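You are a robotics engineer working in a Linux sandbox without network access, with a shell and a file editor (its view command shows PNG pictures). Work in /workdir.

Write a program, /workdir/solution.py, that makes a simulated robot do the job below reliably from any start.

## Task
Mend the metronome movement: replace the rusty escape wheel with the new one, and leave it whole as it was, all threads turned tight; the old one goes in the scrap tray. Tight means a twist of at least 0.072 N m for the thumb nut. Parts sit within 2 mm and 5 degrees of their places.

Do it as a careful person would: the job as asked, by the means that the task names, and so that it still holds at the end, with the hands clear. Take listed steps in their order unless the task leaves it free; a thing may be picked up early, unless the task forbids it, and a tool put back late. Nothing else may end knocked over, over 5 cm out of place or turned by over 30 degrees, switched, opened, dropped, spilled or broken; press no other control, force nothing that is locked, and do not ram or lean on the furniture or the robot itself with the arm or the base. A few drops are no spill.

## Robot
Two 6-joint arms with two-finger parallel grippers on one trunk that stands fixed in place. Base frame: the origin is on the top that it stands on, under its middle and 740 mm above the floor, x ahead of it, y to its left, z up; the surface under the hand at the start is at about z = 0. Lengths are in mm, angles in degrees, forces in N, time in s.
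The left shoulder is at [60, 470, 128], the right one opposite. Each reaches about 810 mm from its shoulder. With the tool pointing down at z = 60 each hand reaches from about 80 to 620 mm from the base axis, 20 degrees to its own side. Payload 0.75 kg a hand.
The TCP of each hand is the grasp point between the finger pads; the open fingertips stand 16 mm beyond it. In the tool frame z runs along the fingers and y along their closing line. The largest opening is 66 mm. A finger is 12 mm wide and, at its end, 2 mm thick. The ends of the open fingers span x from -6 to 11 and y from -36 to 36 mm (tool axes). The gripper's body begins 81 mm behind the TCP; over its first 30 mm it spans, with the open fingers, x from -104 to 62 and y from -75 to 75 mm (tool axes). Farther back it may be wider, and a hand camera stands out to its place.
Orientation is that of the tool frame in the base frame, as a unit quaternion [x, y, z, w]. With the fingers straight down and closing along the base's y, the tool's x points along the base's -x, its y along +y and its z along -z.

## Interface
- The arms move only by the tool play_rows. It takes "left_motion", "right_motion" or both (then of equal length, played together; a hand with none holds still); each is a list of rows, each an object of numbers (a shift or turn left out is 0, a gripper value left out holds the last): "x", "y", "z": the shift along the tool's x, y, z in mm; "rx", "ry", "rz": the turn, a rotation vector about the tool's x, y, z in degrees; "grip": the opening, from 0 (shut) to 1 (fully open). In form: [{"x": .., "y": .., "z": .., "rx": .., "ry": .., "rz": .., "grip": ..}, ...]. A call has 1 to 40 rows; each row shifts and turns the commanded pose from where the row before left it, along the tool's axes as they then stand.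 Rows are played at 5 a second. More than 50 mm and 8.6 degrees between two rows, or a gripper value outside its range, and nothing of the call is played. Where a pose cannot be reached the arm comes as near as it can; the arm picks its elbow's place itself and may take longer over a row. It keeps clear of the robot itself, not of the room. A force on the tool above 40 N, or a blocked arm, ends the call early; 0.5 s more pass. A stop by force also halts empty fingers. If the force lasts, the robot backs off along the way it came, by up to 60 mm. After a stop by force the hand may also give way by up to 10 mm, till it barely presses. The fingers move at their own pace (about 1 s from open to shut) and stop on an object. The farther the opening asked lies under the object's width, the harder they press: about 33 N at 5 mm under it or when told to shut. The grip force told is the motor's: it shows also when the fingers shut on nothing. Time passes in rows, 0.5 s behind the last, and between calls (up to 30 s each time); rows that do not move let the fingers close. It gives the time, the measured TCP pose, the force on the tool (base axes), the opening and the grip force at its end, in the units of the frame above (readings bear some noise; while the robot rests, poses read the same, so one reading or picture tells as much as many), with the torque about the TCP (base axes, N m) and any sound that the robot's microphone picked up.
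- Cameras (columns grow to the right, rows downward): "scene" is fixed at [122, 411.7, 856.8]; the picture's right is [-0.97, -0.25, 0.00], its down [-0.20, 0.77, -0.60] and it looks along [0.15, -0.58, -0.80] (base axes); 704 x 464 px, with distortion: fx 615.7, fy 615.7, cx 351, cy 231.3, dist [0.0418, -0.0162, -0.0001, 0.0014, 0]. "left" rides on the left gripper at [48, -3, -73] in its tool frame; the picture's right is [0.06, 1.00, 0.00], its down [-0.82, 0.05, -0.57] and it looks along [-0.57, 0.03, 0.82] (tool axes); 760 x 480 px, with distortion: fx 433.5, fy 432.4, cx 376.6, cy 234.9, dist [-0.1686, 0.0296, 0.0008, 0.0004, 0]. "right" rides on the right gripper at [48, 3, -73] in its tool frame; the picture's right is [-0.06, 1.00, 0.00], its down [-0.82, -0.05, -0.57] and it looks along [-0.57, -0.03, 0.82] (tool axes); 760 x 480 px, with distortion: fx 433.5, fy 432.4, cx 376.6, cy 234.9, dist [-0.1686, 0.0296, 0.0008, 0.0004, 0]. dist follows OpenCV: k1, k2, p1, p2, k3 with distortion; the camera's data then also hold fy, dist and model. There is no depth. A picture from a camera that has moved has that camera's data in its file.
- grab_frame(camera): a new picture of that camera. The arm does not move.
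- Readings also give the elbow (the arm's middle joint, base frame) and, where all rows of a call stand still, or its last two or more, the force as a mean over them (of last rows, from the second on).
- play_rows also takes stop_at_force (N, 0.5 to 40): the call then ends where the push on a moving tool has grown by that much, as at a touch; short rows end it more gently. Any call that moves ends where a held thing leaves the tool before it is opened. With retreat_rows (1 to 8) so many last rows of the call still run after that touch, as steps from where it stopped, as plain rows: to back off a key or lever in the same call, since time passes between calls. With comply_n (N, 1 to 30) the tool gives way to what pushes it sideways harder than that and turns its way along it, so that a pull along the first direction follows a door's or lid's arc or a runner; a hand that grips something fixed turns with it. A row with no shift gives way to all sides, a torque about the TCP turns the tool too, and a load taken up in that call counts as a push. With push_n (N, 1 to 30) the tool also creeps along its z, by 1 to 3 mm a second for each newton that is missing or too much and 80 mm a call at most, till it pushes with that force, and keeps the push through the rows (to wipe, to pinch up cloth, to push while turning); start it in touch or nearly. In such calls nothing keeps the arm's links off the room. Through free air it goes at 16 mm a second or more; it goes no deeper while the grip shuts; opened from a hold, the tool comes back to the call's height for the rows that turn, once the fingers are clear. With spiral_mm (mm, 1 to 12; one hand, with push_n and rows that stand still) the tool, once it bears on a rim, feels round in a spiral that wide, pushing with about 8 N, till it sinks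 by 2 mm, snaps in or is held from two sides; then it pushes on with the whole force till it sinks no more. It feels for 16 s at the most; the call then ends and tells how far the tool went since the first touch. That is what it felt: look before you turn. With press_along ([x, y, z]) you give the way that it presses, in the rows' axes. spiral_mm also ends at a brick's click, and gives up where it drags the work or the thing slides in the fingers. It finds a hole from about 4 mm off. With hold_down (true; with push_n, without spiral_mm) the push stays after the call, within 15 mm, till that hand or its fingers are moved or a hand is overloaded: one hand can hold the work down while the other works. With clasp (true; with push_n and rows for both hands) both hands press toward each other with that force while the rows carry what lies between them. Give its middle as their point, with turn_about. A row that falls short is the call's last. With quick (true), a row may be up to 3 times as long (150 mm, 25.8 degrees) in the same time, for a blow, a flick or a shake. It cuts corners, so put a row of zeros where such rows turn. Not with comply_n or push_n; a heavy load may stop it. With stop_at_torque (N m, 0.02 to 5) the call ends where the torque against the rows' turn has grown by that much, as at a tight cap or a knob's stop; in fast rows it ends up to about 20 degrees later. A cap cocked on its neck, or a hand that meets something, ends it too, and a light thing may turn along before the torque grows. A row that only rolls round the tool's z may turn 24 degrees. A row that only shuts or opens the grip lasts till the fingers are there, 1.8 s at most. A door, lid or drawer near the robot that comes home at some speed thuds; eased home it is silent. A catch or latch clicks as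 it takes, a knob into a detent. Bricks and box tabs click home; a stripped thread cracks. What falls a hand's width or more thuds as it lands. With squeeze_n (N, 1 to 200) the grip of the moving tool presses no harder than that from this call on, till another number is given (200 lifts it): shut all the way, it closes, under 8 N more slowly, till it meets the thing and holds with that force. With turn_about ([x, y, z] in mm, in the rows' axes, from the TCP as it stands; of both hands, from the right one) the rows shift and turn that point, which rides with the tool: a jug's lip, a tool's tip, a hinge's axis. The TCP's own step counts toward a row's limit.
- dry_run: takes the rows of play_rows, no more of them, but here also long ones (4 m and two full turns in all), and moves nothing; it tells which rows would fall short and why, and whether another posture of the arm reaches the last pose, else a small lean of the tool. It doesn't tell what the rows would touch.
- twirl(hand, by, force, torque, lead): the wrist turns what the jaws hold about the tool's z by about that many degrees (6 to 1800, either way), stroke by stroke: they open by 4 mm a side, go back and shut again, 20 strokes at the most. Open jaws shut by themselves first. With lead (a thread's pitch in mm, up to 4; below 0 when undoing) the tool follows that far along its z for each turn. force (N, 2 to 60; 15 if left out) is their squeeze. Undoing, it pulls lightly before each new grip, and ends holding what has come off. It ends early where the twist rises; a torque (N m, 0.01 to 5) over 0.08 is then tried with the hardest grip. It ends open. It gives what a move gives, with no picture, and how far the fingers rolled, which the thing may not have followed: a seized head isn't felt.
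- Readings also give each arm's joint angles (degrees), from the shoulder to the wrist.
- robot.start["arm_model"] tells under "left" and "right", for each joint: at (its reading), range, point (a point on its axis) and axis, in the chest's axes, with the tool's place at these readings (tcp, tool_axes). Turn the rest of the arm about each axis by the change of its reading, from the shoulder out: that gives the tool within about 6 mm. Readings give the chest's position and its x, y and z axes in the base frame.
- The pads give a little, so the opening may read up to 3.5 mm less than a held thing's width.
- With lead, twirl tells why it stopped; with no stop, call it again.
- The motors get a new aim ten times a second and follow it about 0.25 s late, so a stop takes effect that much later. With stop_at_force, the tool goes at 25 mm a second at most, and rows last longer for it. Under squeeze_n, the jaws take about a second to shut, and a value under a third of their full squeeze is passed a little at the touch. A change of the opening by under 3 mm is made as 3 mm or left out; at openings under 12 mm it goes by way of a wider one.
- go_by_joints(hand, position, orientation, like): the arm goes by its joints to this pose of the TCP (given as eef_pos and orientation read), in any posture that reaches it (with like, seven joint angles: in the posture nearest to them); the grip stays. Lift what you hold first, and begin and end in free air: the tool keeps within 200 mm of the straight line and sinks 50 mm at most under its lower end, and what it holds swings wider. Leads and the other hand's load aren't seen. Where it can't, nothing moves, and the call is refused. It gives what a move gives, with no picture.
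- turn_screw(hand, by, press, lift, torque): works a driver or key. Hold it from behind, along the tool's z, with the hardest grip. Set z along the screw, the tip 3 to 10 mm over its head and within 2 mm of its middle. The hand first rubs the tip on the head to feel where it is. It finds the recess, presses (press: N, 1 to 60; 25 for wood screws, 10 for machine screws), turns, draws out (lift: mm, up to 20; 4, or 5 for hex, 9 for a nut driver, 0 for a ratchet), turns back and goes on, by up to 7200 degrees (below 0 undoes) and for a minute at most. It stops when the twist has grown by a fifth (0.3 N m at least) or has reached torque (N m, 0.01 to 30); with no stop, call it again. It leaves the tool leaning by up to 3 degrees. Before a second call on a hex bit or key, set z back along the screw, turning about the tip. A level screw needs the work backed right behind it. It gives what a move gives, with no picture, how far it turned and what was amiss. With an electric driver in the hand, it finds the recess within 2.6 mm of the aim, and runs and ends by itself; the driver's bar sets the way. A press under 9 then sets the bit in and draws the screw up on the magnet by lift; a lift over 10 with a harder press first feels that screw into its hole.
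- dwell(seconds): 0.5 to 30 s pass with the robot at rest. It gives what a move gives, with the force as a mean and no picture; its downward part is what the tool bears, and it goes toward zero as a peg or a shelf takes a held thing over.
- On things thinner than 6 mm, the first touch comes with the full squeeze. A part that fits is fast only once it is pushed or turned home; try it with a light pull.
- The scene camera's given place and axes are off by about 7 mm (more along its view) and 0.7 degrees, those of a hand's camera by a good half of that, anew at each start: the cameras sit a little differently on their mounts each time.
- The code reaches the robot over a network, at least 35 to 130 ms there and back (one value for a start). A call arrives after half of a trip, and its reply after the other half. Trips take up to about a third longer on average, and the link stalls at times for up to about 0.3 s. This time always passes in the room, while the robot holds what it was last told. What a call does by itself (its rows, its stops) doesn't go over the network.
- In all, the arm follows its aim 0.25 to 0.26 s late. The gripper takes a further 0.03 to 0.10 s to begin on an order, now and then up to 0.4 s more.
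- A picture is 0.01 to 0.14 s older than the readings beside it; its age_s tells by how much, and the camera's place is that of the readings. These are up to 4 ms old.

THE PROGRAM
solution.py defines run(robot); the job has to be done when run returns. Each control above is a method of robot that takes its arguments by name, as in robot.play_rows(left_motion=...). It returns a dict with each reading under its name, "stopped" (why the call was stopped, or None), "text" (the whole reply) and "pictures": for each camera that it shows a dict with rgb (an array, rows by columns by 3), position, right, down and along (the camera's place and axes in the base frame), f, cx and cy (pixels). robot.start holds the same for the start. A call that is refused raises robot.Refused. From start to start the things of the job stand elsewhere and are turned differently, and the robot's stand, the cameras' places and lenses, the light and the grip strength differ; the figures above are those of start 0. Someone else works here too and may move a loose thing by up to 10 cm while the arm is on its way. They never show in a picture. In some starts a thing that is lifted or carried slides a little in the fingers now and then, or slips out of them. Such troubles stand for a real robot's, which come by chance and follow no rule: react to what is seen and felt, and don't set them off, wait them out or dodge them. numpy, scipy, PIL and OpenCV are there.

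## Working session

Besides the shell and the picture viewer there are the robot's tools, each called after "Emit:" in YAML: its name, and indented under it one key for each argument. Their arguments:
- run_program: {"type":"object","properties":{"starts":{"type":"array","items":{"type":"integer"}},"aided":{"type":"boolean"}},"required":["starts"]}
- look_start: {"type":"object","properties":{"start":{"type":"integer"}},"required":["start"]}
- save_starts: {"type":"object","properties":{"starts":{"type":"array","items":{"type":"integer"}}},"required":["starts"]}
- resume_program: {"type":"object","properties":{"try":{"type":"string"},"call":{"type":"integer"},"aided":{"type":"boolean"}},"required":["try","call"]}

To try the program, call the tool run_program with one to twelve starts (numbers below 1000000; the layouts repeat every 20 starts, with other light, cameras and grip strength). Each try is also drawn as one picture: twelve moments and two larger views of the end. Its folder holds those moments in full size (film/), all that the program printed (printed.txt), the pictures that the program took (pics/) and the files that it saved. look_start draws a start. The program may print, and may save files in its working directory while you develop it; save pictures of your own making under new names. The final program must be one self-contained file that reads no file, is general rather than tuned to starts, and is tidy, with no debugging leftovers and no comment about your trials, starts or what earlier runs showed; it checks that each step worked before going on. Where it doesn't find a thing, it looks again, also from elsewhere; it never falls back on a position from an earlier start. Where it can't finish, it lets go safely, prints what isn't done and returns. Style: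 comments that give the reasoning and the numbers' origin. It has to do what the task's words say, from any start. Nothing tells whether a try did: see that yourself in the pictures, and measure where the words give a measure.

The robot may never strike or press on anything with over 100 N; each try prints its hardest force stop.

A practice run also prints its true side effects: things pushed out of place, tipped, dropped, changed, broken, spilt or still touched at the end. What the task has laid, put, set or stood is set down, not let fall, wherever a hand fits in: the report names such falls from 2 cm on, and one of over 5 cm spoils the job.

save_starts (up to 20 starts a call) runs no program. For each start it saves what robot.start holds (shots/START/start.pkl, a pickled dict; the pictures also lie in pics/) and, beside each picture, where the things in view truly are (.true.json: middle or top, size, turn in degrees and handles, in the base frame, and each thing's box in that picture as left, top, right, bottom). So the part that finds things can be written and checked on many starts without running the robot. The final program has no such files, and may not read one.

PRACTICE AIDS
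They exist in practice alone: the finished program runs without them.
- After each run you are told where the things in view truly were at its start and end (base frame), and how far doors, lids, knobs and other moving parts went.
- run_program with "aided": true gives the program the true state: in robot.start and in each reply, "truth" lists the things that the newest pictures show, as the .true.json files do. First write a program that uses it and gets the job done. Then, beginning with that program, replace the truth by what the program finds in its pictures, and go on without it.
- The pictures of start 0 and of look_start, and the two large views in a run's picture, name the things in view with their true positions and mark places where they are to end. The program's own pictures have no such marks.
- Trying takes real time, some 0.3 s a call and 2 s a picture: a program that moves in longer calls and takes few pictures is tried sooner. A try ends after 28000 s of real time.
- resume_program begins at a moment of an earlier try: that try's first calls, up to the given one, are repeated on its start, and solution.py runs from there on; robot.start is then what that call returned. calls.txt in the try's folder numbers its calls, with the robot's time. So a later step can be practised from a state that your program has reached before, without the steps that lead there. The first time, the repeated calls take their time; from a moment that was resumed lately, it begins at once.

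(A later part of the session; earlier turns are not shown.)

```bash
cd /workdir && cat parts/25_shapes.py parts/30_arm.py
```

```text
# --------------------------------------------------------------------------------------
# The things' shapes, measured in close pictures. The movement's frame has its origin on the
# table under the middle of its base, y along its length toward the two nuts that stand side by side.
# --------------------------------------------------------------------------------------

BOARD = 13.0                            # height of the workboard's top
PLATE_FOOT, PLATE_TOP = 58.0, 59.9
NUT_FOOT, NUT_RADIUS, NUT_HEIGHT = 60.0, 7.36, 11.0
STUD_TOP, PIN_TOP = 69.0, 62.0          # of the nuts' studs, and of the pins that the wheels turn on
WHEEL_FOOT, WHEEL_HEIGHT = 33.0, 24.0
TRAY_FLOOR, TRAY_RIM = 4.0, 20.0
STUDS = [(-18.95, -38.84), (-21.0, 38.24), (21.0, 38.24)]
ESCAPE, CENTRE, BARREL = (4.0, -18.78), (-6.03, -3.25), (0.0, 20.3)     # the arbors
KNOB, KNOB_HALF, KNOB_TOP = (13.08, 5.4), 6.75, 74.0
OUTLINE = [(-27, -45.5), (12.3, -45.5), (27, -30.75), (27, 45.5), (-27, 45.5)]


def box(x, y, half_x, half_y):
    return [(x - half_x, y - half_y), (x + half_x, y - half_y), (x + half_x, y + half_y), (x - half_x, y + half_y)]


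def frame_shape():
    shape = Shape((0, 0, 55))
    base = box(0, 0, 41.7, 59.6)
    shape.outline(base, 30, 2.5).solid([(*c, z) for c in base for z in (BOARD, 30)])
    shape.prism(OUTLINE, 30, 32.1, 2)
    for x, y in STUDS:
        shape.cylinder(x, y, 3.7, 32.1, PLATE_FOOT - 0.2).cylinder(x, y, 2, PLATE_FOOT, STUD_TOP - 1.5, ())
    for x, y in (ESCAPE, CENTRE, BARREL):
        shape.cylinder(x, y, 1.5, WHEEL_FOOT, PIN_TOP - 1.2, ())
    shape.cylinder(*CENTRE, 14.1, 46.5, 49.2, (1,)).cylinder(*CENTRE, 3.4, 49.2, 56.9)
    return shape.cylinder(*BARREL, 16, 33, 45.1, (1,)).cylinder(*BARREL, 3.3, 45.1, 56.9)


def wheel_shape():
    """A tube that carries a disc with 24 teeth and 4 windows. Its origin is the middle of its foot."""
    def polar(r, degrees):
        return r * np.cos(np.radians(degrees)), r * np.sin(np.radians(degrees))
    under, top = 18.1, 20.8
    shape = Shape((0, 0, top)).cylinder(0, 0, 3.3, 0, under, (0,)).cylinder(0, 0, 11.4, under, top, ())
    teeth = [polar(r, 15 * k + a) for k in range(24) for r, a in ((11.6, 0.2), (12.4, 2.2), (12.4, 6.8), (11.6, 8.8))]
    shape.outline(teeth, under).outline(teeth, top)
    for window in range(45, 360, 90):
        shape.outline([polar(5.35, window)] + [polar(9.15, window + a) for a in range(-30, 31, 15)], top, 0.8)
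    return shape.cylinder(0, 0, 4.4, top, WHEEL_HEIGHT).circle(0, 0, 1.6, WHEEL_HEIGHT)


def tray_shape():
    """Its origin is the middle of its underside. Its rounded corners are left out."""
    shape = Shape((0, 0, TRAY_RIM)).solid([(*c, z) for c in box(0, 0, 47, 37) for z in (0, TRAY_FLOOR)])
    for side in (-1, 1):
        for wall in (box(48 * side, 0, 0.5, 38), box(0, 38 * side, 48, 0.5)):
            shape.solid([(*c, z) for c in wall for z in (0, TRAY_RIM - 1)])
        for x, y, z in ((48.2, 38.2, 1.4), (48.6, 38.6, 18.7), (47, 37, TRAY_RIM), (46.5, 36.5, 5.3)):
            shape.line((side * x, -33, z), (side * x, 33, z), 2.5).line((-43, side * y, z), (43, side * y, z), 2.5)
    return shape


def plate_shape():
    """Its origin is on its underside."""
    top, knob = PLATE_TOP - PLATE_FOOT, KNOB_TOP - PLATE_FOOT
    shape = Shape((0, 0, top)).prism(OUTLINE, 0, top).prism(box(*KNOB, KNOB_HALF, KNOB_HALF), top, knob)
    shape.outline([(9.61, -35.53), (20.88, -25.7), (20.88, -7.77), (9.61, -7.77)], top)
    for x, y in (ESCAPE, CENTRE, BARREL):
        shape.circle(x, y, 2.15, top)
    return shape.circle(*KNOB, 2, knob + 0.2)


def nut_shape():
    """Its origin is the middle of its underside."""
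    shape = Shape((0, 0, NUT_HEIGHT)).cylinder(0, 0, NUT_RADIUS, 0, NUT_HEIGHT, (1,))
    return shape.circle(0, 0, 2.06, NUT_HEIGHT)


def finger_shape(width):
    """The fingers' outlines as their own camera sees them, in the tool's frame."""
    shape = Shape((0, 0, 16))
    for side, flare in ((-1, 15.4), (1, 16.8)):
        def at(x, y, z):
            return x, side * (width / 2 + y), z
        shape.line(at(8.7, 1.65, 16), at(14.7, flare, -15)).line(at(-1.2, -0.15, 16), at(-19.9, 5.2, -35))
        shape.line(at(8.7, -0.15, 16), at(-1.2, -0.15, 16), 0.5).line(at(8.7, 0.05, 16), at(8.7, 1.45, 16), 0.3)
    return shape


def finger_solids(width):
    shape = Shape()
    for side in (-1, 1):
        shape.solid([(x, side * (width / 2 + y), z) for x, y, z in (
            (9.2, -0.4, 16.5), (-1.7, -0.4, 16.5), (9.2, 2.2, 16.5), (-1.7, 2.2, 16.5),
            (25, 3, -60), (25, 42, -60), (-30, 7, -60), (-30, 42, -60))])
    return shape


def hand_points(width):
    """Points on the fingers' outer edges, and on the camera and the gripper's body."""
    edges = [np.linspace((x0, side * (width / 2 + 1.7), 16), (x1, side * (width / 2 + 25), -35), 12)
             for side in (-1, 1) for x0, x1 in ((8.7, 18.6), (3.7, 0), (-1.2, -20))]
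    bulk = [(x, y, -55) for x in (45, 70) for y in (-25, 0, 25)]
    bulk += [(x, y, -81) for x in (-104, -20, 62) for y in (-75, 0, 75)]
    return np.vstack(edges), np.array(bulk, float)


FRAME, PLATE, NUT, WHEEL, TRAY = frame_shape(), plate_shape(), nut_shape(), wheel_shape(), tray_shape()


# --------------------------------------------------------------------------------------
# The arm: its geometry, its friction, and where it truly is.
# --------------------------------------------------------------------------------------

OPENING = 66.0                          # mm between the open fingers
TIP = 16.0                              # mm from the TCP to the fingertips
PAD = np.array([3.0, 0.0, 12.0])        # the middle of the pads' ends, which hold the small parts
DOWN = np.diag([-1.0, 1.0, -1.0])       # fingers down, closing along y


def hand(point, yaw, pitch=0.0):
    """The tool pointing down. At yaw 0 its camera is on the near side, and it closes along y; a
    pitch about that line raises the camera's side."""
    return pose(rotation((0, 0, yaw)) @ rotation((0, pitch, 0)) @ DOWN, point)


def tilt(T):
    return angle_between(T[:3, 2], UP)


class Trouble(Exception):
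    """A step did not work."""


class Chain:
    """Kinematics of one arm in the base frame, from the start's arm model."""

    JOINTS = [0, 1, 3, 4, 5, 6]         # the third of the seven readings belongs to no joint

    def __init__(self, model, chest):
        self.at, self.range, points, axes = (
            np.array(model[key], float)[self.JOINTS] for key in ("at", "range", "point", "axis"))
        self.points, self.axes = points + chest, unit(axes)
        self.end = pose(Rotation.from_matrix(np.transpose(model["tool_axes"])).as_matrix(),
                        np.add(model["tcp"], chest))

    def links(self, q):
        """A point on each joint's axis, the axes, and the tool's pose."""
        T, points, axes = np.eye(4), [], []
        for R, p, a in zip(rotation(self.axes * (q - self.at)[:, None]), self.points, self.axes):
            points.append(carry(T, p))
            axes.append(T[:3, :3] @ a)
            T = T @ pose(R, p - R @ p)
        return np.array(points), np.array(axes), T @ self.end

    def tool(self, q):
        return self.links(q)[2]

    def gap(self, q, goal):
        """The way from the tool to the goal, and the Jacobian, in mm and degrees."""
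        points, axes, T = self.links(q)
        J = np.c_[np.radians(np.cross(axes, T[:3, 3] - points)), axes].T
        return offset(goal @ inverse(T), T[:3, 3]), J

    def solve(self, goal, q):
        for _ in range(30):
            miss, J = self.gap(q, goal)
            if np.abs(miss).max() < 1e-3:
                return q
            step = np.linalg.lstsq(J, miss, rcond=None)[0]
            q = q + step * min(1, 20 / np.abs(step).max())
        return None

    def joints(self, coarse, tool):
        """The joint angles are told to 0.1 degrees, a millimetre at the tool; the told pose
        refines them. Each reading is weighed by its rounding and noise."""
        miss, J = self.gap(coarse, tool)
        scatter = np.repeat([0.07, 0.05], 3)
        A = np.vstack([J / scatter[:, None], np.eye(6) / 0.03])
        return coarse + np.linalg.lstsq(A, np.r_[miss / scatter, np.zeros(6)], rcond=None)[0]

    def sag(self, q):
        """Degrees by which the wrist's two joints bend, unread, under the hand's weight."""
        points, axes, T = self.links(q)
        weights = [(4.4, (points[4] + points[5]) / 2), (6.9, carry(T, (-8, 0, -85)))]     # N, mm
        torque = sum(np.cross(centre - points[4], -weight * UP) for weight, centre in weights) / 1000
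        return (axes @ torque) * (0, 0, 0, 0.5, 0.33, 0)                                  # degrees per N m


class Friction:
    """A joint stays put while its aim is within a band about it, but for a slow creep toward the
    aim. Every moving call scatters the aims by about a millimetre at the tool, so a joint that
    slips lands coarsely, while one that only creeps can be steered finely. The middle and width
    of each band are learnt from every free move by a Kalman filter."""

    CREEP = np.array([12.0, 25.0, 13.0, 10.0, 9.0, 15.0])           # s, time constants
    BAND = np.array([0.16, 0.8, 0.6, 0.3, 0.35, 0.3])               # degrees, usual half widths
    SCATTER = np.array([0.06, 0.15, 0.2, 0.13, 0.17, 0.16])         # degrees, of the aims

    def __init__(self):
        self.middle, self.band = np.zeros(6), self.BAND.copy()
        self.cov = np.array([np.diag([0.3, 0.25 * b]) ** 2 for b in self.BAND])

    def doubt(self, degrees):
        self.cov[:, 0, 0] += np.square(degrees)

    def follow(self, q, aims, middle, band):
        for aim in aims:
            pull = aim - middle - q
            held = np.clip(pull, -band, band)
            q = q + pull - held + held * 0.2 / self.CREEP            # a row lasts 0.2 s
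        return q

    def learn(self, before, aims, after):
        aims = list(aims) + [aims[-1]] * 3                          # the pause behind the last row
        travel = np.abs(np.diff([before] + aims, axis=0)).sum(axis=0).max()
        self.doubt(self.SCATTER * (0.1 + 0.1 * np.sqrt(travel)))
        expected, *others = (self.follow(before, aims, self.middle + a, self.band + b)
                             for a, b in ((0, 0), (0.05, 0), (0, 0.05)))
        H = np.transpose([(other - expected) / 0.05 for other in others])
        spread = np.einsum("jab,jb->ja", self.cov, H)
        shaken = min(travel / 10, 1)
        total = np.sum(H * spread, axis=1) + self.SCATTER ** 2 * (H[:, 0] ** 2 + shaken ** 2) + 0.015 ** 2
        surprise = np.clip(after - expected, -2.5 * np.sqrt(total), 2.5 * np.sqrt(total))
        gain = spread / total[:, None]
        self.middle = self.middle + gain[:, 0] * surprise
        self.band = np.clip(self.band + gain[:, 1] * surprise, 0.5 * self.BAND, 1.6 * self.BAND)
        self.cov = self.cov - gain[:, :, None] * spread[:, None, :]


class Calibration:
    """Where the hand, its camera and the movement truly are: an iterated Kalman filter on the
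    joints' zero errors, the camera's seat, the base's height and tilt, the movement's place (it
    stands loose on the board) and a small rest that holds only near the present posture. The
    priors are the errors that the robot's description gives."""

    JOINTS, SEAT, BASE, PLACE, REST = slice(0, 6), slice(6, 12), slice(12, 15), slice(15, 18), slice(18, 24)
    REST_SIGMA = np.array([0.3, 0.3, 0.4, 0.12, 0.12, 0.1])
    PIVOT = np.array([0.0, 0.0, TIP])

    def __init__(self, chain, camera):
        self.chain, self.camera = chain, camera
        self.x = np.zeros(24)
        self.cov = np.diag(np.r_[0.01, 0.8, 0.8, 3, 1.5, 3.5, 4, 4, 5, 0.4, 0.5, 0.3,
                                 1.5, 0.05, 0.05, 20, 20, 6, self.REST_SIGMA] ** 2)
        self.last = None

    def base(self, x=None):
        return nudge(np.r_[0, 0, (self.x if x is None else x)[self.BASE], 0])

    def place(self, x=None):
        east, north, yaw = (self.x if x is None else x)[self.PLACE]
        return shift(east, north) @ spin(yaw)

    def jolt(self, mm, degrees):
        """The movement may have slid by about this much."""
        self.cov[self.PLACE, self.PLACE] += np.diag([mm, mm, degrees]) ** 2

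    def tool(self, q, x=None):
        x = self.x if x is None else x
        T = self.base(x) @ self.chain.tool(q + x[self.JOINTS] + self.chain.sag(q))
        return nudge(x[self.REST], carry(T, self.PIVOT)) @ T

    def mount(self, x=None):
        return nudge((self.x if x is None else x)[self.SEAT], self.PIVOT) @ self.camera

    def eye(self, q, x=None):
        return self.tool(q, x) @ self.mount(x)

    def solve(self, goal, q):
        """The joint readings at which the tool is truly at the goal, or None."""
        goal = inverse(nudge(self.x[self.REST], carry(goal, self.PIVOT)) @ self.base()) @ goal
        q = self.chain.solve(goal, q)
        return None if q is None else q - self.x[self.JOINTS] - self.chain.sag(q)

    def moved(self, q):
        """The rest is forgotten over some 60 mm or 60 degrees."""
        T = self.chain.tool(q)
        if self.last is not None:
            keep = np.ones(24)
            keep[self.REST] = np.exp(-(norm(offset(inverse(self.last) @ T)) / 60) ** 2)
            self.x = self.x * keep
            self.cov = self.cov * np.outer(keep, keep)
            self.cov[self.REST, self.REST] += np.diag(self.REST_SIGMA ** 2 * (1 - keep[-1] ** 2))
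        self.last = T

    def slopes(self, miss, x):
        here = miss(x)
        return here, np.transpose([(here - miss(x + 0.01 * e)) / 0.01 for e in np.eye(24)])

    def spread(self, expected, pivot):
        """The standard deviations of a shape's expected pose in the camera, in the shape's axes."""
        back = inverse(expected(self.x))
        H = self.slopes(lambda x: offset(back @ expected(x), pivot), self.x)[1]
        return np.sqrt(np.diag(H @ self.cov @ H.T))

    def learn(self, expected, fit, pivot, floor):
        """Takes in a fit of a shape whose pose in the camera should be expected(x). No fit is
        trusted beyond floor (mm and degrees), as the wire models are not perfect."""
        noise = np.linalg.inv(fit.info + 1e-4 * np.eye(6)) + np.diag(np.square(floor))
        x = self.x
        for _ in range(3):
            miss, H = self.slopes(lambda x: offset(inverse(expected(x)) @ fit.T, pivot), x)
            gain = self.cov @ H.T @ np.linalg.inv(H @ self.cov @ H.T + noise)
            x = self.x + gain @ (miss + H @ (x - self.x))
        self.x, self.cov = x, self.cov - gain @ H @ self.cov


class Arm:
    """One arm. Poses are those of the true tool, in the base frame as this arm reckons it."""

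    def __init__(self, robot, side):
        self.robot, self.side = robot, side
        self.chain = Chain(robot.start["arm_model"][side], robot.start["chest position"])
        self.friction = Friction()
        self.seated = self.trained = False      # whether its camera's seat, and all else, is calibrated
        self.read(robot.start)
        self.command = self.reading
        shot = robot.start["pictures"][side]
        axes = Rotation.from_matrix(np.transpose([shot["right"], shot["down"], shot["along"]]))
        self.calibration = Calibration(self.chain, inverse(self.reading) @ pose(axes.as_matrix(), shot["position"]))

    def read(self, reply):
        def value(name):
            return reply[f"{self.side}_{name}"]
        self.reading = pose(Rotation.from_quat(value("orientation")).as_matrix(), value("eef_pos"))
        self.q = self.chain.joints(np.array(value("joint angles"))[Chain.JOINTS], self.reading)
        self.width = value("grip_width")
        self.reply = reply

    @property
    def tool(self):
        return self.calibration.tool(self.q)

    @property
    def eye(self):
        return self.calibration.eye(self.q)

    @property
    def place(self):
        return self.calibration.place()

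    def solve(self, goal, margin=6):
        """The usual posture (elbow up, wrist not flipped) for a goal, or None if it is out of reach."""
        local = inverse(self.calibration.base()) @ goal
        way = local[:3, 3] - 200 * local[:3, 2] - self.chain.points[0]       # shoulder to wrist
        now = self.chain.points[4] - self.chain.points[0]
        turn = wrap(heading(way) - heading(now)) * self.chain.axes[0, 2]
        q = np.array([self.chain.at[0] + turn, 20, 80, 0, 80, 0])
        q[5] = -heading((inverse(self.chain.tool(q)) @ local)[:2, 0])
        q = self.calibration.solve(goal, q)
        if q is None:
            return None
        q[5] = wrap(q[5])
        inside = np.all((q > self.chain.range[:, 0] + margin) & (q < self.chain.range[:, 1] - margin))
        return q if inside and q[4] > 12 + margin else None       # a straight wrist would spin about

    def bearing(self, point):
        return heading(point - self.chain.points[0])

    def spare(self, point):
        """mm by which the arm could stretch farther, with the upright hand's TCP at the point."""
        _, shoulder, elbow, _, wrist, _ = self.chain.points
        goal = point + norm(self.chain.end[:3, 3] - wrist) * UP
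        return norm(elbow - shoulder) + norm(wrist - elbow) - norm(goal - shoulder)

    def yaw_for(self, point, roll):
        """The upright hand's yaw at the point when the last joint stands at this roll."""
        q = self.solve(hand(point, self.bearing(point)), margin=2)
        if q is None:
            raise Trouble("a place is out of reach")
        return self.bearing(point) + roll - q[5]

    def leaned(self, goal, pivot, outward, sideways=0.0):
        """The goal, leaned about the pivot so that the fingers point away from the shoulder."""
        return nudge(np.r_[0, 0, 0, rotation((0, 0, self.bearing(pivot))) @ (sideways, -outward, 0)], pivot) @ goal

    def within_reach(self, goal, pivot=None):
        """The goal, leaned outward about the pivot as little as the arm's reach allows, or None."""
        pivot = goal[:3, 3] if pivot is None else pivot
        options = (self.leaned(goal, pivot, lean) for lean in range(0, 31, 3))
        return next((T for T in options if self.solve(T, margin=10) is not None), None)

    def viewing(self, point, height, turn=0.0, back=0.2):
        """A pose at this height from which the camera sees the point, or None. The camera looks
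        forward by 35 degrees, so the hand stays back by a share of its height."""
        goal = hand((*point[:2], height), self.bearing(point) + turn) @ shift(back * (height - point[2]))
        return self.within_reach(goal, point)

    def rows(self, aims):
        """One row for each aim (joint angles)."""
        rows = []
        for aim in aims:
            T = self.chain.tool(aim)
            step = offset(inverse(self.command) @ T)
            if np.abs(step).max() < 0.06:       # the robot takes so small a row for standing still
                step = np.zeros(6)
            rows.append(dict(zip(("x", "y", "z", "rx", "ry", "rz"), step.tolist())))
            self.command = self.command @ nudge(step)
        return rows

    def send(self, rows, **options):
        """Plays the rows; False if they ended at a torque that was asked for."""
        try:
            self.read(self.robot.play_rows(**{f"{self.side}_motion": rows}, **options))
        except self.robot.Refused as refusal:
            self.command = self.reading
            raise Trouble(f"a move was refused: {refusal}")
        stopped = self.reply["stopped"]
        log("play", self.side, len(rows), "t", self.reply["t"], "pos", self.tool[:3, 3], "w", self.width, odd(self.reply))
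        if stopped or "commanded pose is now" in self.reply["text"]:
            self.command = self.reading
            self.friction.doubt(0.4)
        if stopped and "torque grew" not in stopped:
            raise Trouble(stopped)
        return not stopped

    def open(self, width):
        self.send([{"grip": float(min(width / OPENING, 1))}])

    def shut(self, newtons):
        self.send([{"grip": 0.0}], squeeze_n=newtons)

    def play(self, aims, width=None, free=True, **options):
        """free: nothing is touched on the way, so that the move tells about the friction."""
        for first in range(0, len(aims), 40):
            before, part = self.q, aims[first:first + 40]
            rows = self.rows(part)
            if width is not None:
                rows[0]["grip"] = float(min(width / OPENING, 1))
            if not self.send(rows, **options):
                return False
            if free:
                self.friction.learn(before, part, self.q)
        return True

    def line(self, goal, speed):
        """Joint angles, row by row, along a straight line to the goal, easing in and out."""
        end, start = None if goal is None else self.solve(goal, margin=2), self.tool
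        if end is None:
            raise Trouble("a place is out of reach")
        # The easing's top speed is 1.5 times its mean; a row may turn by 8.6 degrees.
        turn = (end - self.q) @ self.chain.links((self.q + end) / 2)[1]
        count = int(np.ceil(1.5 * max(norm(goal[:3, 3] - start[:3, 3]) / speed * 5, norm(turn) / 6))) + 1
        path = []
        for s in np.arange(1, count + 1) / count:
            s = s * s * (3 - 2 * s)
            q = self.q + s * (end - self.q)
            between = pose(self.calibration.tool(q)[:3, :3], (1 - s) * start[:3, 3] + s * goal[:3, 3])
            straight = self.calibration.solve(between, q)
            path.append(q if straight is None else straight)
        return path

    def move(self, goal, speed=120, width=None, **options):
        """A straight move at up to speed mm/s. Each joint's aim leads by its band, and ends in
        the band's middle, so that the arm then stands still."""
        path = self.line(goal, speed)
        way = np.clip((path[-1] - self.q) / (0.3 * self.friction.band), -1, 1)
        steps = np.diff([self.q] + path, axis=0)
        leads = [np.where(np.abs(step) > 0.02, np.sign(step), way) for step in steps]
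        for k in range(1, len(leads)):
            leads[k] = np.where(np.abs(steps[k]) > 0.02, leads[k], leads[k - 1])
        aims = [q + self.friction.middle + lead * self.friction.band for q, lead in zip(path, leads)]
        return self.play(aims + aims[-1:] + [path[-1] + self.friction.middle], width, **options)

    def miss(self, goal, point):
        """How far a point of the tool is from its goal, and the turn that is missing."""
        return offset(goal @ inverse(self.tool), carry(self.tool, point))

    def levers(self, q, point):
        """mm that a point of the tool moves for each joint's degree."""
        points, axes, T = self.chain.links(q)
        return np.radians(np.cross(axes, carry(T, point) - points)).T

    def settle(self, goal, across=0.4, along=0.8, point=(0, 0, TIP), tries=24):
        """Small pushes until a point of the tool is within these bounds of its goal. The wrist's
        joints only stick or jump, so they are pushed only when well off, and the three big
        joints make up for them. Each call ends at rest, so any may be the last."""
        end = self.calibration.solve(goal, self.q)
        friction = self.friction
        for count in range(tries):
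            miss = self.miss(goal, point)
            slack = 1 + max(count - 6, 0) / 10
            if end is None or (norm(miss[:2]) < across * slack and abs(miss[2]) < along * slack
                               and norm(miss[3:]) < (0.45 + across / 2) * slack):
                break
            step = end - self.q
            step[3:] *= np.abs(step[3:]) > 0.25 + across / 4
            J = self.levers(self.q, point)
            step[:3] = np.linalg.solve(J[:, :3], miss[:3] - J[:, 3:] @ step[3:])
            # A short push overshoots by about as much as it exceeds the band.
            lead = 0.8 * friction.band * np.clip(step / (0.06, 0.12, 0.15, 0.1, 0.1, 0.1), -1, 1) + 0.6 * step
            self.play([self.q + friction.middle + lead] * 2 + [self.q + friction.middle + step])
        log("settle", count, miss)

    def raised(self, goal, mm):
        """The goal, raised by the shoulder's joint alone."""
        q = self.calibration.solve(goal, self.q)
        q[1] += mm / self.levers(q, (0, 0, TIP))[2, 1]
        return self.calibration.tool(q)

    def sink(self, height, press=5.0):
        """Lowers the TCP to this height with the shoulder's joint alone, which strays least. False
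        if something holds it up although the aim lies press mm deeper than friction asks."""
        friction, start, extra = self.friction, self.q.copy(), 0.0
        per_mm = np.eye(6)[1] / -self.levers(start, (0, 0, TIP))[2, 1]
        while True:
            left, before = self.tool[2, 3] - height, self.tool[2, 3]
            if left < 0.5 or extra > press:
                return left < 0.5
            here = np.where(per_mm != 0, self.q, start) + friction.middle
            lead = np.sign(per_mm) * friction.band + extra * per_mm
            ramp = [here + lead + s * min(left, 4) * per_mm for s in (0.25, 0.5, 0.75, 1, 1)]
            self.play(ramp + [here + min(left, 4) * per_mm], free=False)
            log("sink", left, extra, before - self.tool[2, 3])
            extra += 2.0 * (before - self.tool[2, 3] < 0.6 * min(left, 4))

    def twist(self, centre, roll, pace=22, press=0.0, **options):
        """Turns the last joint to this roll, by pace degrees a row. The wrist keeps the pads' middle,
        which lies off that joint's axis, on the upright line through centre; press is in degrees of
        the shoulder. False if a torque ended it."""
        friction, q, aims = self.friction, self.q.copy(), []
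        J = self.levers(q, PAD)[:2, 3:5]
        bias = friction.middle + (0, press, 0, 0, 0, 0)
        for q[5] in np.linspace(q[5], roll, int(abs(roll - q[5]) / pace) + 3)[1:]:
            step = np.linalg.solve(J, (centre - carry(self.calibration.tool(q), PAD))[:2])
            q[3:5] += step
            aims.append(q + bias + np.r_[0, 0, 0, 0.5 * friction.band[3:5] * np.clip(step / 0.1, -1, 1), 0])
        return self.play(aims + [q + bias], quick=pace > 8, **options)

    def look(self, blockers=()):
        self.calibration.moved(self.q)
        shot = self.robot.grab_frame(camera=self.side)["pictures"][self.side]
        if not self.seated:
            self.find_fingers(Picture(shot, self.eye))
        return Picture(shot, self.eye, [(finger_solids(self.width), self.tool), *blockers])

    def find_fingers(self, picture):
        """Calibrates the camera's seat, which may be 15 mm off, on the fingers that it sees."""
        fingers, calibration = finger_shape(self.width), self.calibration
        fit = best(locate([picture], fingers, self.tool @ shift(z=z), (4, 4, 5, 0.5, 0.5, 0.3), 16)
                   for z in range(-18, 19, 3))
        log("seat", fit.share)
        if fit.share > 0.8:
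            calibration.learn(lambda x: picture.eye @ inverse(calibration.mount(x)), fit, fingers.pivot,
                              (0.05, 0.05, 0.2, 0.2, 0.2, 0.2))
            self.seated = True
```

```bash
cd /workdir && cat parts/40_find.py parts/50_bench.py
```

```text
# --------------------------------------------------------------------------------------
# Finding things: colour suggests places, and the wire model decides.
# --------------------------------------------------------------------------------------

CELL = 2.0                              # mm
# The ground that is searched: from the trunk's foot to as far ahead as the hands reach.
GROUND = np.stack(np.meshgrid(np.arange(100, 500, CELL), np.arange(-450, 450, CELL), BOARD, indexing="ij"), -1)[:, :, 0]


def blurred(image, sigma):
    return cv2.GaussianBlur(np.float32(image), (0, 0), sigma)


def tints(picture):
    """Log green, log red over green and log green over blue. The last two hardly change with the
    light: board 0 and 0.1, wood 0.15 and 0.3, brass 0.25 and 0.8, tray 1 and 0.1, rust 0.4 and 0.35."""
    red, green, blue = np.moveaxis(blurred(picture.log, 1.0), 2, 0)
    return green, red - green, green - blue


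def brass(picture):
    _, redness, yellowness = tints(picture)
    return (yellowness > 0.52) & (redness < 0.48)


def red(picture):
    _, redness, yellowness = tints(picture)
    return (redness > 0.7) & (yellowness < 0.3)


def rust(picture):
    light, redness, yellowness = tints(picture)
    return (np.abs(redness - 0.48) < 0.24) & (np.abs(yellowness - 0.38) < 0.2) & (light < np.median(light))


def knurled(picture):
    """The nuts are as grey as the board, but have edges that run all ways."""
    xx, xy, yy = (blurred(v, 4.0) for v in picture.tensor)
    return (xx + yy) / 2 - np.hypot((xx - yy) / 2, xy) > (0.6 * picture.EDGE) ** 2


def from_above(picture, image):
    """The image laid on the ground, and which cells the picture shows from within half a metre."""
    points = GROUND.reshape(-1, 3)
    shown = np.linalg.norm(points - picture.eye[:3, 3], axis=1) < 500
    shown[shown] = picture.shows(points[shown])
    shown = cv2.erode(np.uint8(shown).reshape(GROUND.shape[:2]), np.ones((7, 7))) > 0
    return picture.sample(np.float32(image), picture.project(points).reshape(*shown.shape, 2)), shown


def bare_board(picture):
    """Which cells are seen as bare board, and which as something else. The board is the smooth,
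    light, greenish grey that fills most of any view near the movement."""
    gx, gy = (cv2.Sobel(blurred(picture.log.mean(axis=2), 1.2), cv2.CV_32F, *d) / 8 for d in ((1, 0), (0, 1)))
    cells, shown = from_above(picture, np.dstack([*tints(picture), cv2.dilate(np.hypot(gx, gy), np.ones((3, 3)))]))
    grey = shown & (cells[..., 1] < 0.09) & (cells[..., 2] < 0.25)
    if grey.sum() < 500:
        return grey & False, grey & False
    usual = np.median(cells[grey], axis=0)
    tint = np.linalg.norm(cv2.medianBlur(cells, 3)[..., 1:3] - usual[1:3], axis=2)
    bare = (tint < 0.1) & (np.abs(cells[..., 0] - usual[0]) < 0.7) & (cells[..., 3] < 0.015 + 1.5 * usual[3])
    return shown & bare, shown & ~bare


class Thing:
    """Something to look for. cue marks the pixels that may show it, tilts are the ways in which it
    can lie, and turns the turns about its axis that look different."""

    def __init__(self, name, shape, cue, radius, turns, tilts=(0,)):
        self.name, self.shape, self.cue, self.radius = name, shape, cue, radius
        self.turns, self.tilts = turns, tilts
        self.pose = None

    @property
    def middle(self):
        return carry(self.pose, self.shape.pivot)

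    def suspects(self, picture):
        """Points on the ground behind patches of the thing's colour and size, the likeliest first."""
        cells, shown = from_above(picture, self.cue(picture))
        size = self.radius / CELL
        patch = blurred(cells * shown, 0.6 * size) - blurred(cells * shown, 1.5 * size)
        peaks = (patch > 0.13) & (patch == cv2.dilate(patch, np.ones((int(2 * size) | 1,) * 2)))
        return GROUND[peaks][np.argsort(-patch[peaks])]

    def guesses(self, picture, point, tilt, ground):
        """Poses at rest at this ground height, in the picture's line of sight to the point."""
        for turn in self.turns if tilt == 0 else range(0, 360, 20):
            T = spin(turn) @ pose(rotation((0, tilt, 0)))
            T[2, 3] = ground - self.shape.lowest(T)
            middle = carry(T, self.shape.pivot)
            yield shift(*(picture.ground(picture.project(point[None]), middle[2])[0] - middle)) @ T

    def recognise(self, pictures, point, grounds, tilt, sigma, mm):
        """The best fit within about mm of the point. The first picture sifts the guesses."""
        first = pictures[0]
        starts = [start for ground in grounds for guess in self.guesses(first, point, tilt, ground)
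                  for start in first.slides(self.shape, guess, mm, 2)]
        fits = sorted((refine([first], self.shape, T, sigma, (5, 3)) for T in starts), key=lambda fit: -fit.score)
        fit = best([refine(pictures, self.shape, fit.T, sigma) for fit in fits[:12]] + [NO_FIT])
        if tilt:
            fit = best(refine(pictures, self.shape, fit.T @ spin(turn), sigma) for turn in self.turns)
        return fit


# --------------------------------------------------------------------------------------
# The bench: what is where, and how a hand gets about, looks, picks up and puts down.
# --------------------------------------------------------------------------------------

TRAVEL = 118.0      # TCP height at which a held wheel clears the nuts, and the fingers the case
HOVER = 105.0       # the highest that the TCP must stand upright over the movement
UPRIGHT = 12.0      # degrees within which a part counts as standing; a wheel tips at 11


class Part(Thing):
    """A part that comes out of the movement. home is its place there, and tip the height of the pin
    that it goes on. The pads hold it at its point grip, across width, with squeeze; over the
    movement the hand has one of the yaws."""

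    def __init__(self, *thing, home, tip, grip, width, squeeze, yaws, fitted=True):
        super().__init__(*thing)
        self.home, self.tip, self.grip = np.array(home, float), tip, np.array(grip, float)
        self.width, self.squeeze, self.yaws = width, squeeze, yaws
        self.round = len(self.tilts) > 1
        self.at = self.home.copy() if fitted else None       # where it now is in the movement

    @property
    def fitted(self):
        return self.at is not None

    def grasp(self, yaw, pitch=0.0):
        """The tool's pose that holds it, with the fingertips 2 mm clear of what it lies on."""
        tool = hand(carry(self.pose, self.grip), yaw, pitch) @ shift(*-PAD)
        lowest = carry(tool, hand_points(self.width)[0])[:, 2].min()
        return shift(z=max(self.shape.lowest(self.pose) + 2 - lowest, 0)) @ tool


class Bench:
    """The things, the arm that is at work, and what it holds."""

    def __init__(self, robot):
        self.robot = robot
        self.arms = [Arm(robot, side) for side in ("left", "right")]
        self.held = self.hold = None            # the held part, and its pose in the tool's frame
        # The nuts are gripped clear of the plate, the wheels by their rims at the one yaw (and its
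        # opposite) that leaves the fingers room, and the plate by its square knob.
        self.nuts = [Part(f"thumb nut {k + 1}", NUT, knurled, 9, [0], (0, 90, 180), home=(*stud, NUT_FOOT),
                          tip=STUD_TOP, grip=(0, 0, 6.5), width=14.5, squeeze=15, yaws=range(0, 360, 15))
                     for k, stud in enumerate(STUDS)]
        self.plate = Part("the front plate", PLATE, brass, 38, range(0, 360, 12), home=(0, 0, PLATE_FOOT),
                          tip=STUD_TOP, grip=(*KNOB, 9), width=13.5, squeeze=30, yaws=(0, 180, 90, -90))
        self.old, self.new = (
            Part(name, WHEEL, cue, 12, np.arange(0, 90, 7.5), (0, 66, 160), home=(*ESCAPE, WHEEL_FOOT), tip=PIN_TOP,
                 grip=(0, 0, 19), width=23, squeeze=20, yaws=(-65, 115), fitted=cue is rust)
            for name, cue in (("the rusty wheel", rust), ("the new wheel", brass)))
        self.parts = [*self.nuts, self.plate, self.old, self.new]
        self.tray = Thing("the scrap tray", TRAY, red, 48, range(0, 180, 12))
        self.movement = Thing("the movement", FRAME, brass, 45, range(0, 360, 12))
        self.around = (self.arms[0].tool[:3, 3] + self.arms[1].tool[:3, 3]) / 2 * (1, 1, 0)

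    # ---- Getting about

    def travel(self, goal, width=None):
        """Up, across and down to the goal."""
        arm = self.arm
        self.rise()
        if goal is not None and goal[2, 3] < TRAVEL - 15:
            arm.move(arm.within_reach(shift(z=TRAVEL - goal[2, 3]) @ goal), 200, width)
        arm.move(goal, 200 if arm.tool[2, 3] < goal[2, 3] + 15 or goal[2, 3] > TRAVEL else 120, width)

    def rise(self):
        arm = self.arm
        if arm.tool[2, 3] < TRAVEL - 16:
            arm.move(arm.within_reach(shift(z=TRAVEL - arm.tool[2, 3]) @ arm.tool))

    def park(self):
        """High and to its own side, out of the other arm's way and view."""
        self.travel(hand((300, np.copysign(330, self.arm.chain.points[0, 1]), 250), 0), OPENING)

    def use(self, arm):
        if arm is not self.arm:
            self.park()
            self.arm = arm
            self.find_movement()

    def arm_for(self, *points):
        """The arm that best reaches all the points upright, else the one that best reaches the first.
        With 6 mm to spare the elbow is bent enough for fine moves."""
        def spare(arm, points):
            return min(min(arm.spare(point) for point in points), 25)
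        able = [arm for arm in self.arms if spare(arm, points) > 6]
        return max(able or self.arms, key=lambda arm: spare(arm, points if able else points[:1]) + 8 * (arm is self.arm))

    def things(self, but=None):
        """The shapes and poses of all that is known to stand about."""
        self.movement.shape = FRAME
        for part in self.parts:
            if part.fitted:
                part.pose = self.arm.place @ shift(*part.at)
                if part is not but:
                    self.movement.shape = self.movement.shape.joined(part.shape, part.at)
        loose = [part for part in self.parts if not part.fitted and part is not self.held]
        return [(thing.shape, thing.pose) for thing in [self.movement, self.tray, *loose]
                if thing is not but and thing.pose is not None]

    def roomiest(self, options, part):
        """Of (cost, tool pose) the reachable pose that leaves the hand most room, up to 10 mm."""
        things = self.things(part)
        fingers, bulk = hand_points(part.width + 12)
        scored = []
        for cost, goal in options:
            q = None if goal is None else self.arm.solve(goal, margin=10)
            if q is not None:
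                points = carry(goal, np.vstack([fingers, bulk]))
                room = min(shape.distance(carry(inverse(T), points)) for shape, T in things)
                room = min(room, carry(goal, bulk)[:, 2].min() - BOARD, 10)
                scored.append((room - cost - abs(q[5]) / 90, room, goal))
        if not scored:
            raise Trouble(f"the hand cannot get at {part.name}")
        log("roomiest", part.name, len(scored), max(scored, key=lambda option: option[0])[:2])
        return max(scored, key=lambda option: option[0])[2]

    # ---- Looking

    def look(self, target=None, tag="m"):
        """A picture for finding the target; the held part is measured in it on the way."""
        picture = self.arm.look()
        snap(self, picture, tag)
        if self.held:
            self.check_hold(picture)
            picture.blockers.append((self.held.shape, self.held.pose))
        picture.blockers += self.things(target)
        return picture

    def tour(self, target, centre):
        """Pictures from 200 mm up of the ground about the centre, in widening rings, and then again
        from another side."""
        for turn in (0, 55):
            for radius, count in ((0, 1), (110, 5), (230, 9)):
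                ring = [centre + rotation((0, 0, turn + 360 * k / count)) @ (radius, 0, 0) for k in range(count)]
                for point in sorted(ring, key=self.arm.spare, reverse=True):
                    view = self.arm.viewing(np.r_[np.clip(point[0], 190, 430), point[1], BOARD], 200, turn, 0.55)
                    if view is not None and 130 < point[0] < 490:
                        self.travel(view, None if self.held else OPENING)
                        yield self.look(target, "tour")

    def find_movement(self):
        """Finds the movement from above, and at the first time calibrates the arm on it."""
        arm, movement = self.arm, self.movement
        movement.pose = None
        for picture in self.tour(movement, self.around):
            for point in movement.suspects(picture)[:3] if arm.seated else ():
                fit = movement.recognise([picture], point, [BOARD], 0, (20, 20, 15, 4, 4, 8), 40)
                log("movement?", point, fit.share, fit.shown, fit.T[:3, 3])
                if fit.share > 0.58 and fit.shown > 300:
                    arm.calibration.x[Calibration.PLACE] = *fit.T[:2, 3], heading(fit.T[:3, 0])
                    arm.calibration.jolt(20, 6)
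                    self.learn(picture, fit)
                    return self.overlook()
        raise Trouble("the movement is not to be seen")

    def overlook(self):
        """Close looks at the movement. Different rolls and leans tell the joints' errors apart."""
        arm = self.arm
        views = [(150, 20, 0, 0), (120, 110, 0, 0), (120, -70, 0, 0), (125, 0, 18, -8), (115, 50, 0, 12)]
        for height, turn, outward, sideways in views[:1 if arm.trained else None]:
            middle = self.movement.middle
            view = arm.viewing(middle, height, turn, 0.15)
            self.travel(view if view is None else arm.within_reach(arm.leaned(view, middle, outward, sideways), middle))
            self.sight()
        arm.trained = True

    def expected(self, picture):
        """The movement's pose, as the picture would have it under a calibration x."""
        calibration, q = self.arm.calibration, self.arm.q
        return lambda x: picture.eye @ inverse(calibration.eye(q, x)) @ calibration.place(x)

    def learn(self, picture, fit):
        self.arm.calibration.learn(self.expected(picture), fit, FRAME.pivot, (0.08, 0.08, 0.2, 0.12, 0.12, 0.06))
        self.movement.pose = self.arm.place
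        self.around = self.movement.middle
        picture.eye = self.arm.eye

    def sight(self, part=None):
        """Looks at the movement, and so learns where the hand truly is beside it. A part in it
        whose height is in doubt is left out of the model and then measured."""
        arm = self.arm
        picture = self.look(self.movement)
        own = list(picture.blockers)
        self.things(part)
        picture.blockers += [(part.shape, part.pose)] if part else []
        shape, T = self.movement.shape, arm.place
        sigma = np.maximum(2 * arm.calibration.spread(self.expected(picture), shape.pivot), (1, 1, 1, 0.5, 0.5, 0.5))
        fit = locate([picture], shape, T, sigma, 2 * sigma[:3].max())
        if fit.share < 0.62 and fit.shown > 80:
            fit = best([fit] + [locate([picture], shape, T @ nudge((0, 0, z, 0, 0, turn), shape.pivot),
                                       np.maximum(sigma, (8, 8, 2, 1, 1, 4)), 25)
                                for z in (-sigma[2], sigma[2]) for turn in (-6, 0, 6)])
        moved = offset(inverse(T) @ fit.T, shape.pivot)
        log("sight", fit.share, fit.shown, "sigma", sigma, "moved", moved)
        if fit.shown > 80:
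            if fit.share < 0.5:
                self.movement.pose = None
                raise Trouble("the movement is not where it was")
            if np.any(np.abs(moved) > 1.5 * sigma):
                arm.calibration.jolt(norm(moved[:2]), abs(moved[5]))
            self.learn(picture, fit)
        picture.blockers = own
        if part:
            self.gauge(picture, part)

    def gauge(self, picture, part):
        """Measures how high a part sits on its pin."""
        T = self.arm.place @ shift(*part.at)
        fit = best(refine([picture], part.shape, T @ shift(z=z) @ spin(turn), (0.15, 0.15, 3, 0.1, 0.1, 3), (4, 3, 2, 2))
                   for z in (-2, 0, 2) for turn in (part.turns if part.round else [0]))
        log("gauge", part.name, fit.share, fit.shown, offset(inverse(self.arm.place @ shift(*part.home)) @ fit.T))
        if fit.share < 0.45:
            part.pose, part.at = T, None
            raise Trouble(f"{part.name} is not on its pin")
        part.at[2] += (inverse(T) @ fit.T)[2, 3]

    def find(self, thing):
        """Finds a loose thing: first where it last was, then all about, with either arm."""
        centre = self.around if thing.pose is None else thing.middle
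        if thing.pose is not None and self.examine(thing, centre):
            return
        for arm in [self.arm] + [arm for arm in self.arms if arm is not self.arm and not self.held]:
            self.use(arm)
            tried = []
            for picture in self.tour(thing, centre):
                for point in thing.suspects(picture)[:3]:
                    if all(norm(point - other) > 25 for other in tried):
                        tried.append(point)
                        if self.examine(thing, point):
                            return
        raise Trouble(f"{thing.name} is not to be found")

    def examine(self, thing, point):
        """Two close looks at the point, from sides where the movement does not hide it. True if the
        thing is there."""
        arm, pictures = self.arm, []
        for turn in (40, -40, 100, -100, 150, -150):
            view = arm.viewing(point, TRAVEL + thing.radius, turn)
            if view is None or len(pictures) == 2:
                continue
            back = inverse(arm.place)
            aim, eye = carry(back, [point + 5 * UP]), carry(back, (view @ arm.calibration.mount())[:3, 3])
            self.things(thing)
            if self.movement.shape.distance(aim) < 8 or not self.movement.shape.hides(aim, eye, 5)[0]:
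                self.travel(view, None if self.held else OPENING)
                pictures.append(self.look(thing, "examine"))
        if not pictures:
            return False
        pictures.sort(key=lambda picture: -np.sum(picture.shows(point + thing.radius * unit(NUT.corners - (0, 0, 5)))))
        sigma = np.array([5, 5, 3, 1, 1, 6])
        fit = NO_FIT if thing.pose is None else locate(pictures, thing.shape, thing.pose, sigma, 20, 3)
        grounds = [BOARD, 0, BOARD + TRAY_FLOOR] + [30, 45, PLATE_TOP] * bool(norm((point - self.around)[:2]) < 80)
        for lean in thing.tilts:
            log("examine", thing.name, point, lean, fit.share, fit.shown, fit.T[:3, 3], tilt(fit.T))
            if fit.share < 0.64:
                loose = sigma + (0, 0, 0, 8, 8, 0) * np.array(lean % 180 != 0)
                fit = best([fit, thing.recognise(pictures, point, grounds, lean, loose, 30)])
        log("examined", thing.name, fit.share, fit.shown, fit.T[:3, 3], tilt(fit.T), heading(fit.T[:3, 0]))
        if fit.share < 0.52 or fit.shown < 0.35 * len(thing.shape.points):
            return False
        thing.pose = fit.T
        if thing in self.parts:
            at = inverse(arm.place) @ fit.T
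            miss = at[:3, 3] - thing.home
            if norm(miss[:2]) < 2.5 and miss[2] < (5.5 if thing in self.nuts else 1.5) and tilt(at) < UPRIGHT:
                thing.at = thing.home + max(miss[2], 0) * UP
        return True

    def free_spot(self, part, arms):
        """A point on the bare board, near the movement, with room for the part and the open fingers,
        that these arms reach. Room for the plate is kept while it is still to be parked."""
        bare, taken = np.zeros((2, *GROUND.shape[:2]), bool)
        points = GROUND.reshape(-1, 3)
        far = np.max([np.linalg.norm(points - arm.chain.points[0], axis=1) for arm in arms], axis=0)
        cost = np.where(far < 555, np.linalg.norm(points - self.around, axis=1) + 0.3 * far, np.inf)
        waiting = [self.plate] * (self.plate.fitted and self.old.fitted and part is not self.plate) + [part]
        for count, picture in enumerate(self.tour(None, self.around)):
            seen = bare_board(picture)
            bare, taken = bare | seen[0], taken | seen[1]
            room = CELL * cv2.distanceTransform(np.uint8(bare & ~taken), cv2.DIST_L2, 5).ravel()
            for thing in waiting:
                size = 60 if thing is self.plate else 28
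                costs = np.where(room > size, cost, np.inf)
                spot = points[costs.argmin()]
                if np.isfinite(costs.min()):
                    room = np.minimum(room, np.linalg.norm(points - spot, axis=1) - size)
                elif thing is part or count < 4:
                    break
            else:
                log("spot", part.name, count, spot)
                return spot
        raise Trouble(f"there is no room for {part.name}")

    # ---- Picking up and putting down

    def close(self, part):
        """Shuts the fingers on the part. They centre it, and square the plate's knob."""
        arm = self.arm
        arm.shut(part.squeeze)
        if not -3.5 < arm.width - part.width < 2:
            arm.open(part.width + 8)
            raise Trouble(f"the fingers missed {part.name}")
        hold = inverse(arm.tool) @ part.pose
        self.held, self.hold, part.at = part, shift(y=-carry(hold, part.grip)[1]) @ hold, None
        self.closed = self.hold

    def check_hold(self, picture):
        """Measures the held part in the fingers."""
        part, tool = self.held, self.arm.tool
        if self.arm.width < part.width - 4:
            raise Trouble(f"{part.name} has slipped out")
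        tight = locate([picture], part.shape, tool @ self.closed, (1, 1, 0.3, 0.5, 0.5, 3), 3)
        wide = locate([picture], part.shape, tool @ self.hold, (3, 3, 3, 6, 6, 3), 6, 3)
        log("hold", part.name, self.arm.width, "tight", tight.share, tight.shown, offset(inverse(tool @ self.closed) @ tight.T, part.grip), "wide", wide.share, offset(inverse(tool @ self.closed) @ wide.T, part.grip))
        part.pose = wide.T if wide.share > tight.share + 0.1 else tight.T
        self.hold = inverse(tool) @ part.pose

    def let_go(self):
        """Opens the fingers, and draws them back along their length."""
        arm, part = self.arm, self.held
        part.pose, self.held = arm.tool @ self.hold, None
        arm.open(part.width + 8)
        arm.move(arm.within_reach(arm.tool @ shift(z=-24)), 40)

    def pick(self, part):
        """Picks up a loose part that has just been found. A toppled one is taken across its level
        diameter, with the hand leaning halfway toward it."""
        arm, leaning = self.arm, tilt(part.pose)
        along, turned = heading(part.pose[:3, 2]), heading(part.pose[:3, 0])
        if leaning > UPRIGHT and part.round:
            options = [(abs(pitch - min(leaning / 2, 36)) / 3, part.grasp(along + yaw, side * pitch))
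                       for yaw, side in ((0, 1), (180, -1)) for pitch in (36, 30, 20, 10)]
        else:
            # A wheel goes in as the old one stood if it is taken at the yaw that it will be fitted with.
            yaws = [(2 * (k % 6 > 0), part.yaws[0] + 15 * k) for k in range(24)] if part.round else enumerate(part.yaws)
            options = [(cost + abs(pitch), part.grasp(turned + yaw, pitch))
                       for cost, yaw in yaws for pitch in (0, -12, -24)]
        grasp = inverse(part.pose) @ self.roomiest(options, part)
        self.travel(arm.within_reach(part.pose @ grasp @ shift(z=-32)), part.width + 12)
        for back, speed in ((9, 60), (0, 30)):
            fit = locate([self.look(part, "pick")], part.shape, part.pose, (3, 3, 0.4, 0.4, 0.4, 3), 5, 3)
            log("pick", part.name, fit.share, fit.shown, offset(inverse(part.pose) @ fit.T))
            if fit.share < 0.45:
                raise Trouble(f"{part.name} is not where it was")
            part.pose = fit.T
            arm.move(part.pose @ grasp @ shift(z=-back), speed)
        arm.settle(part.pose @ grasp, 0.7, 0.8)
        self.close(part)
        self.look(None, "held")
        arm.move(arm.within_reach(shift(z=15) @ arm.tool), 30, free=False)

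    def standing(self, tool, point):
        """The tool's pose, turned from this one by 38 degrees at most (its body must clear the board),
        that stands the held part upright on the point."""
        T = tool @ self.hold
        T = pose(rotation(unit(np.cross(T[:3, 2], UP)) * min(tilt(T), 38))) @ T
        return shift(*point[:2] - T[:2, 3], point[2] - self.held.shape.lowest(T)) @ T @ inverse(self.hold)

    def carry_to(self, points):
        """Brings the held part just above the best of these points, and gives its goal there."""
        arm, options = self.arm, []
        for k, point in enumerate(points):
            for yaw in range(0, 360, 20):
                upright = self.standing(hand(point, yaw), point)
                goal = arm.within_reach(shift(z=7) @ upright, point)
                if goal is not None:
                    options.append((k / 4 + angle_between(goal[:3, 2], upright[:3, 2]), goal))
        return self.roomiest(options, self.held)

    def put(self, above):
        """Sets the held part down from 7 mm above its place."""
        arm = self.arm
        self.travel(above)
        arm.settle(above, 2, 3)
        arm.sink(above[2, 3] - 10, 1)
        self.let_go()
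```

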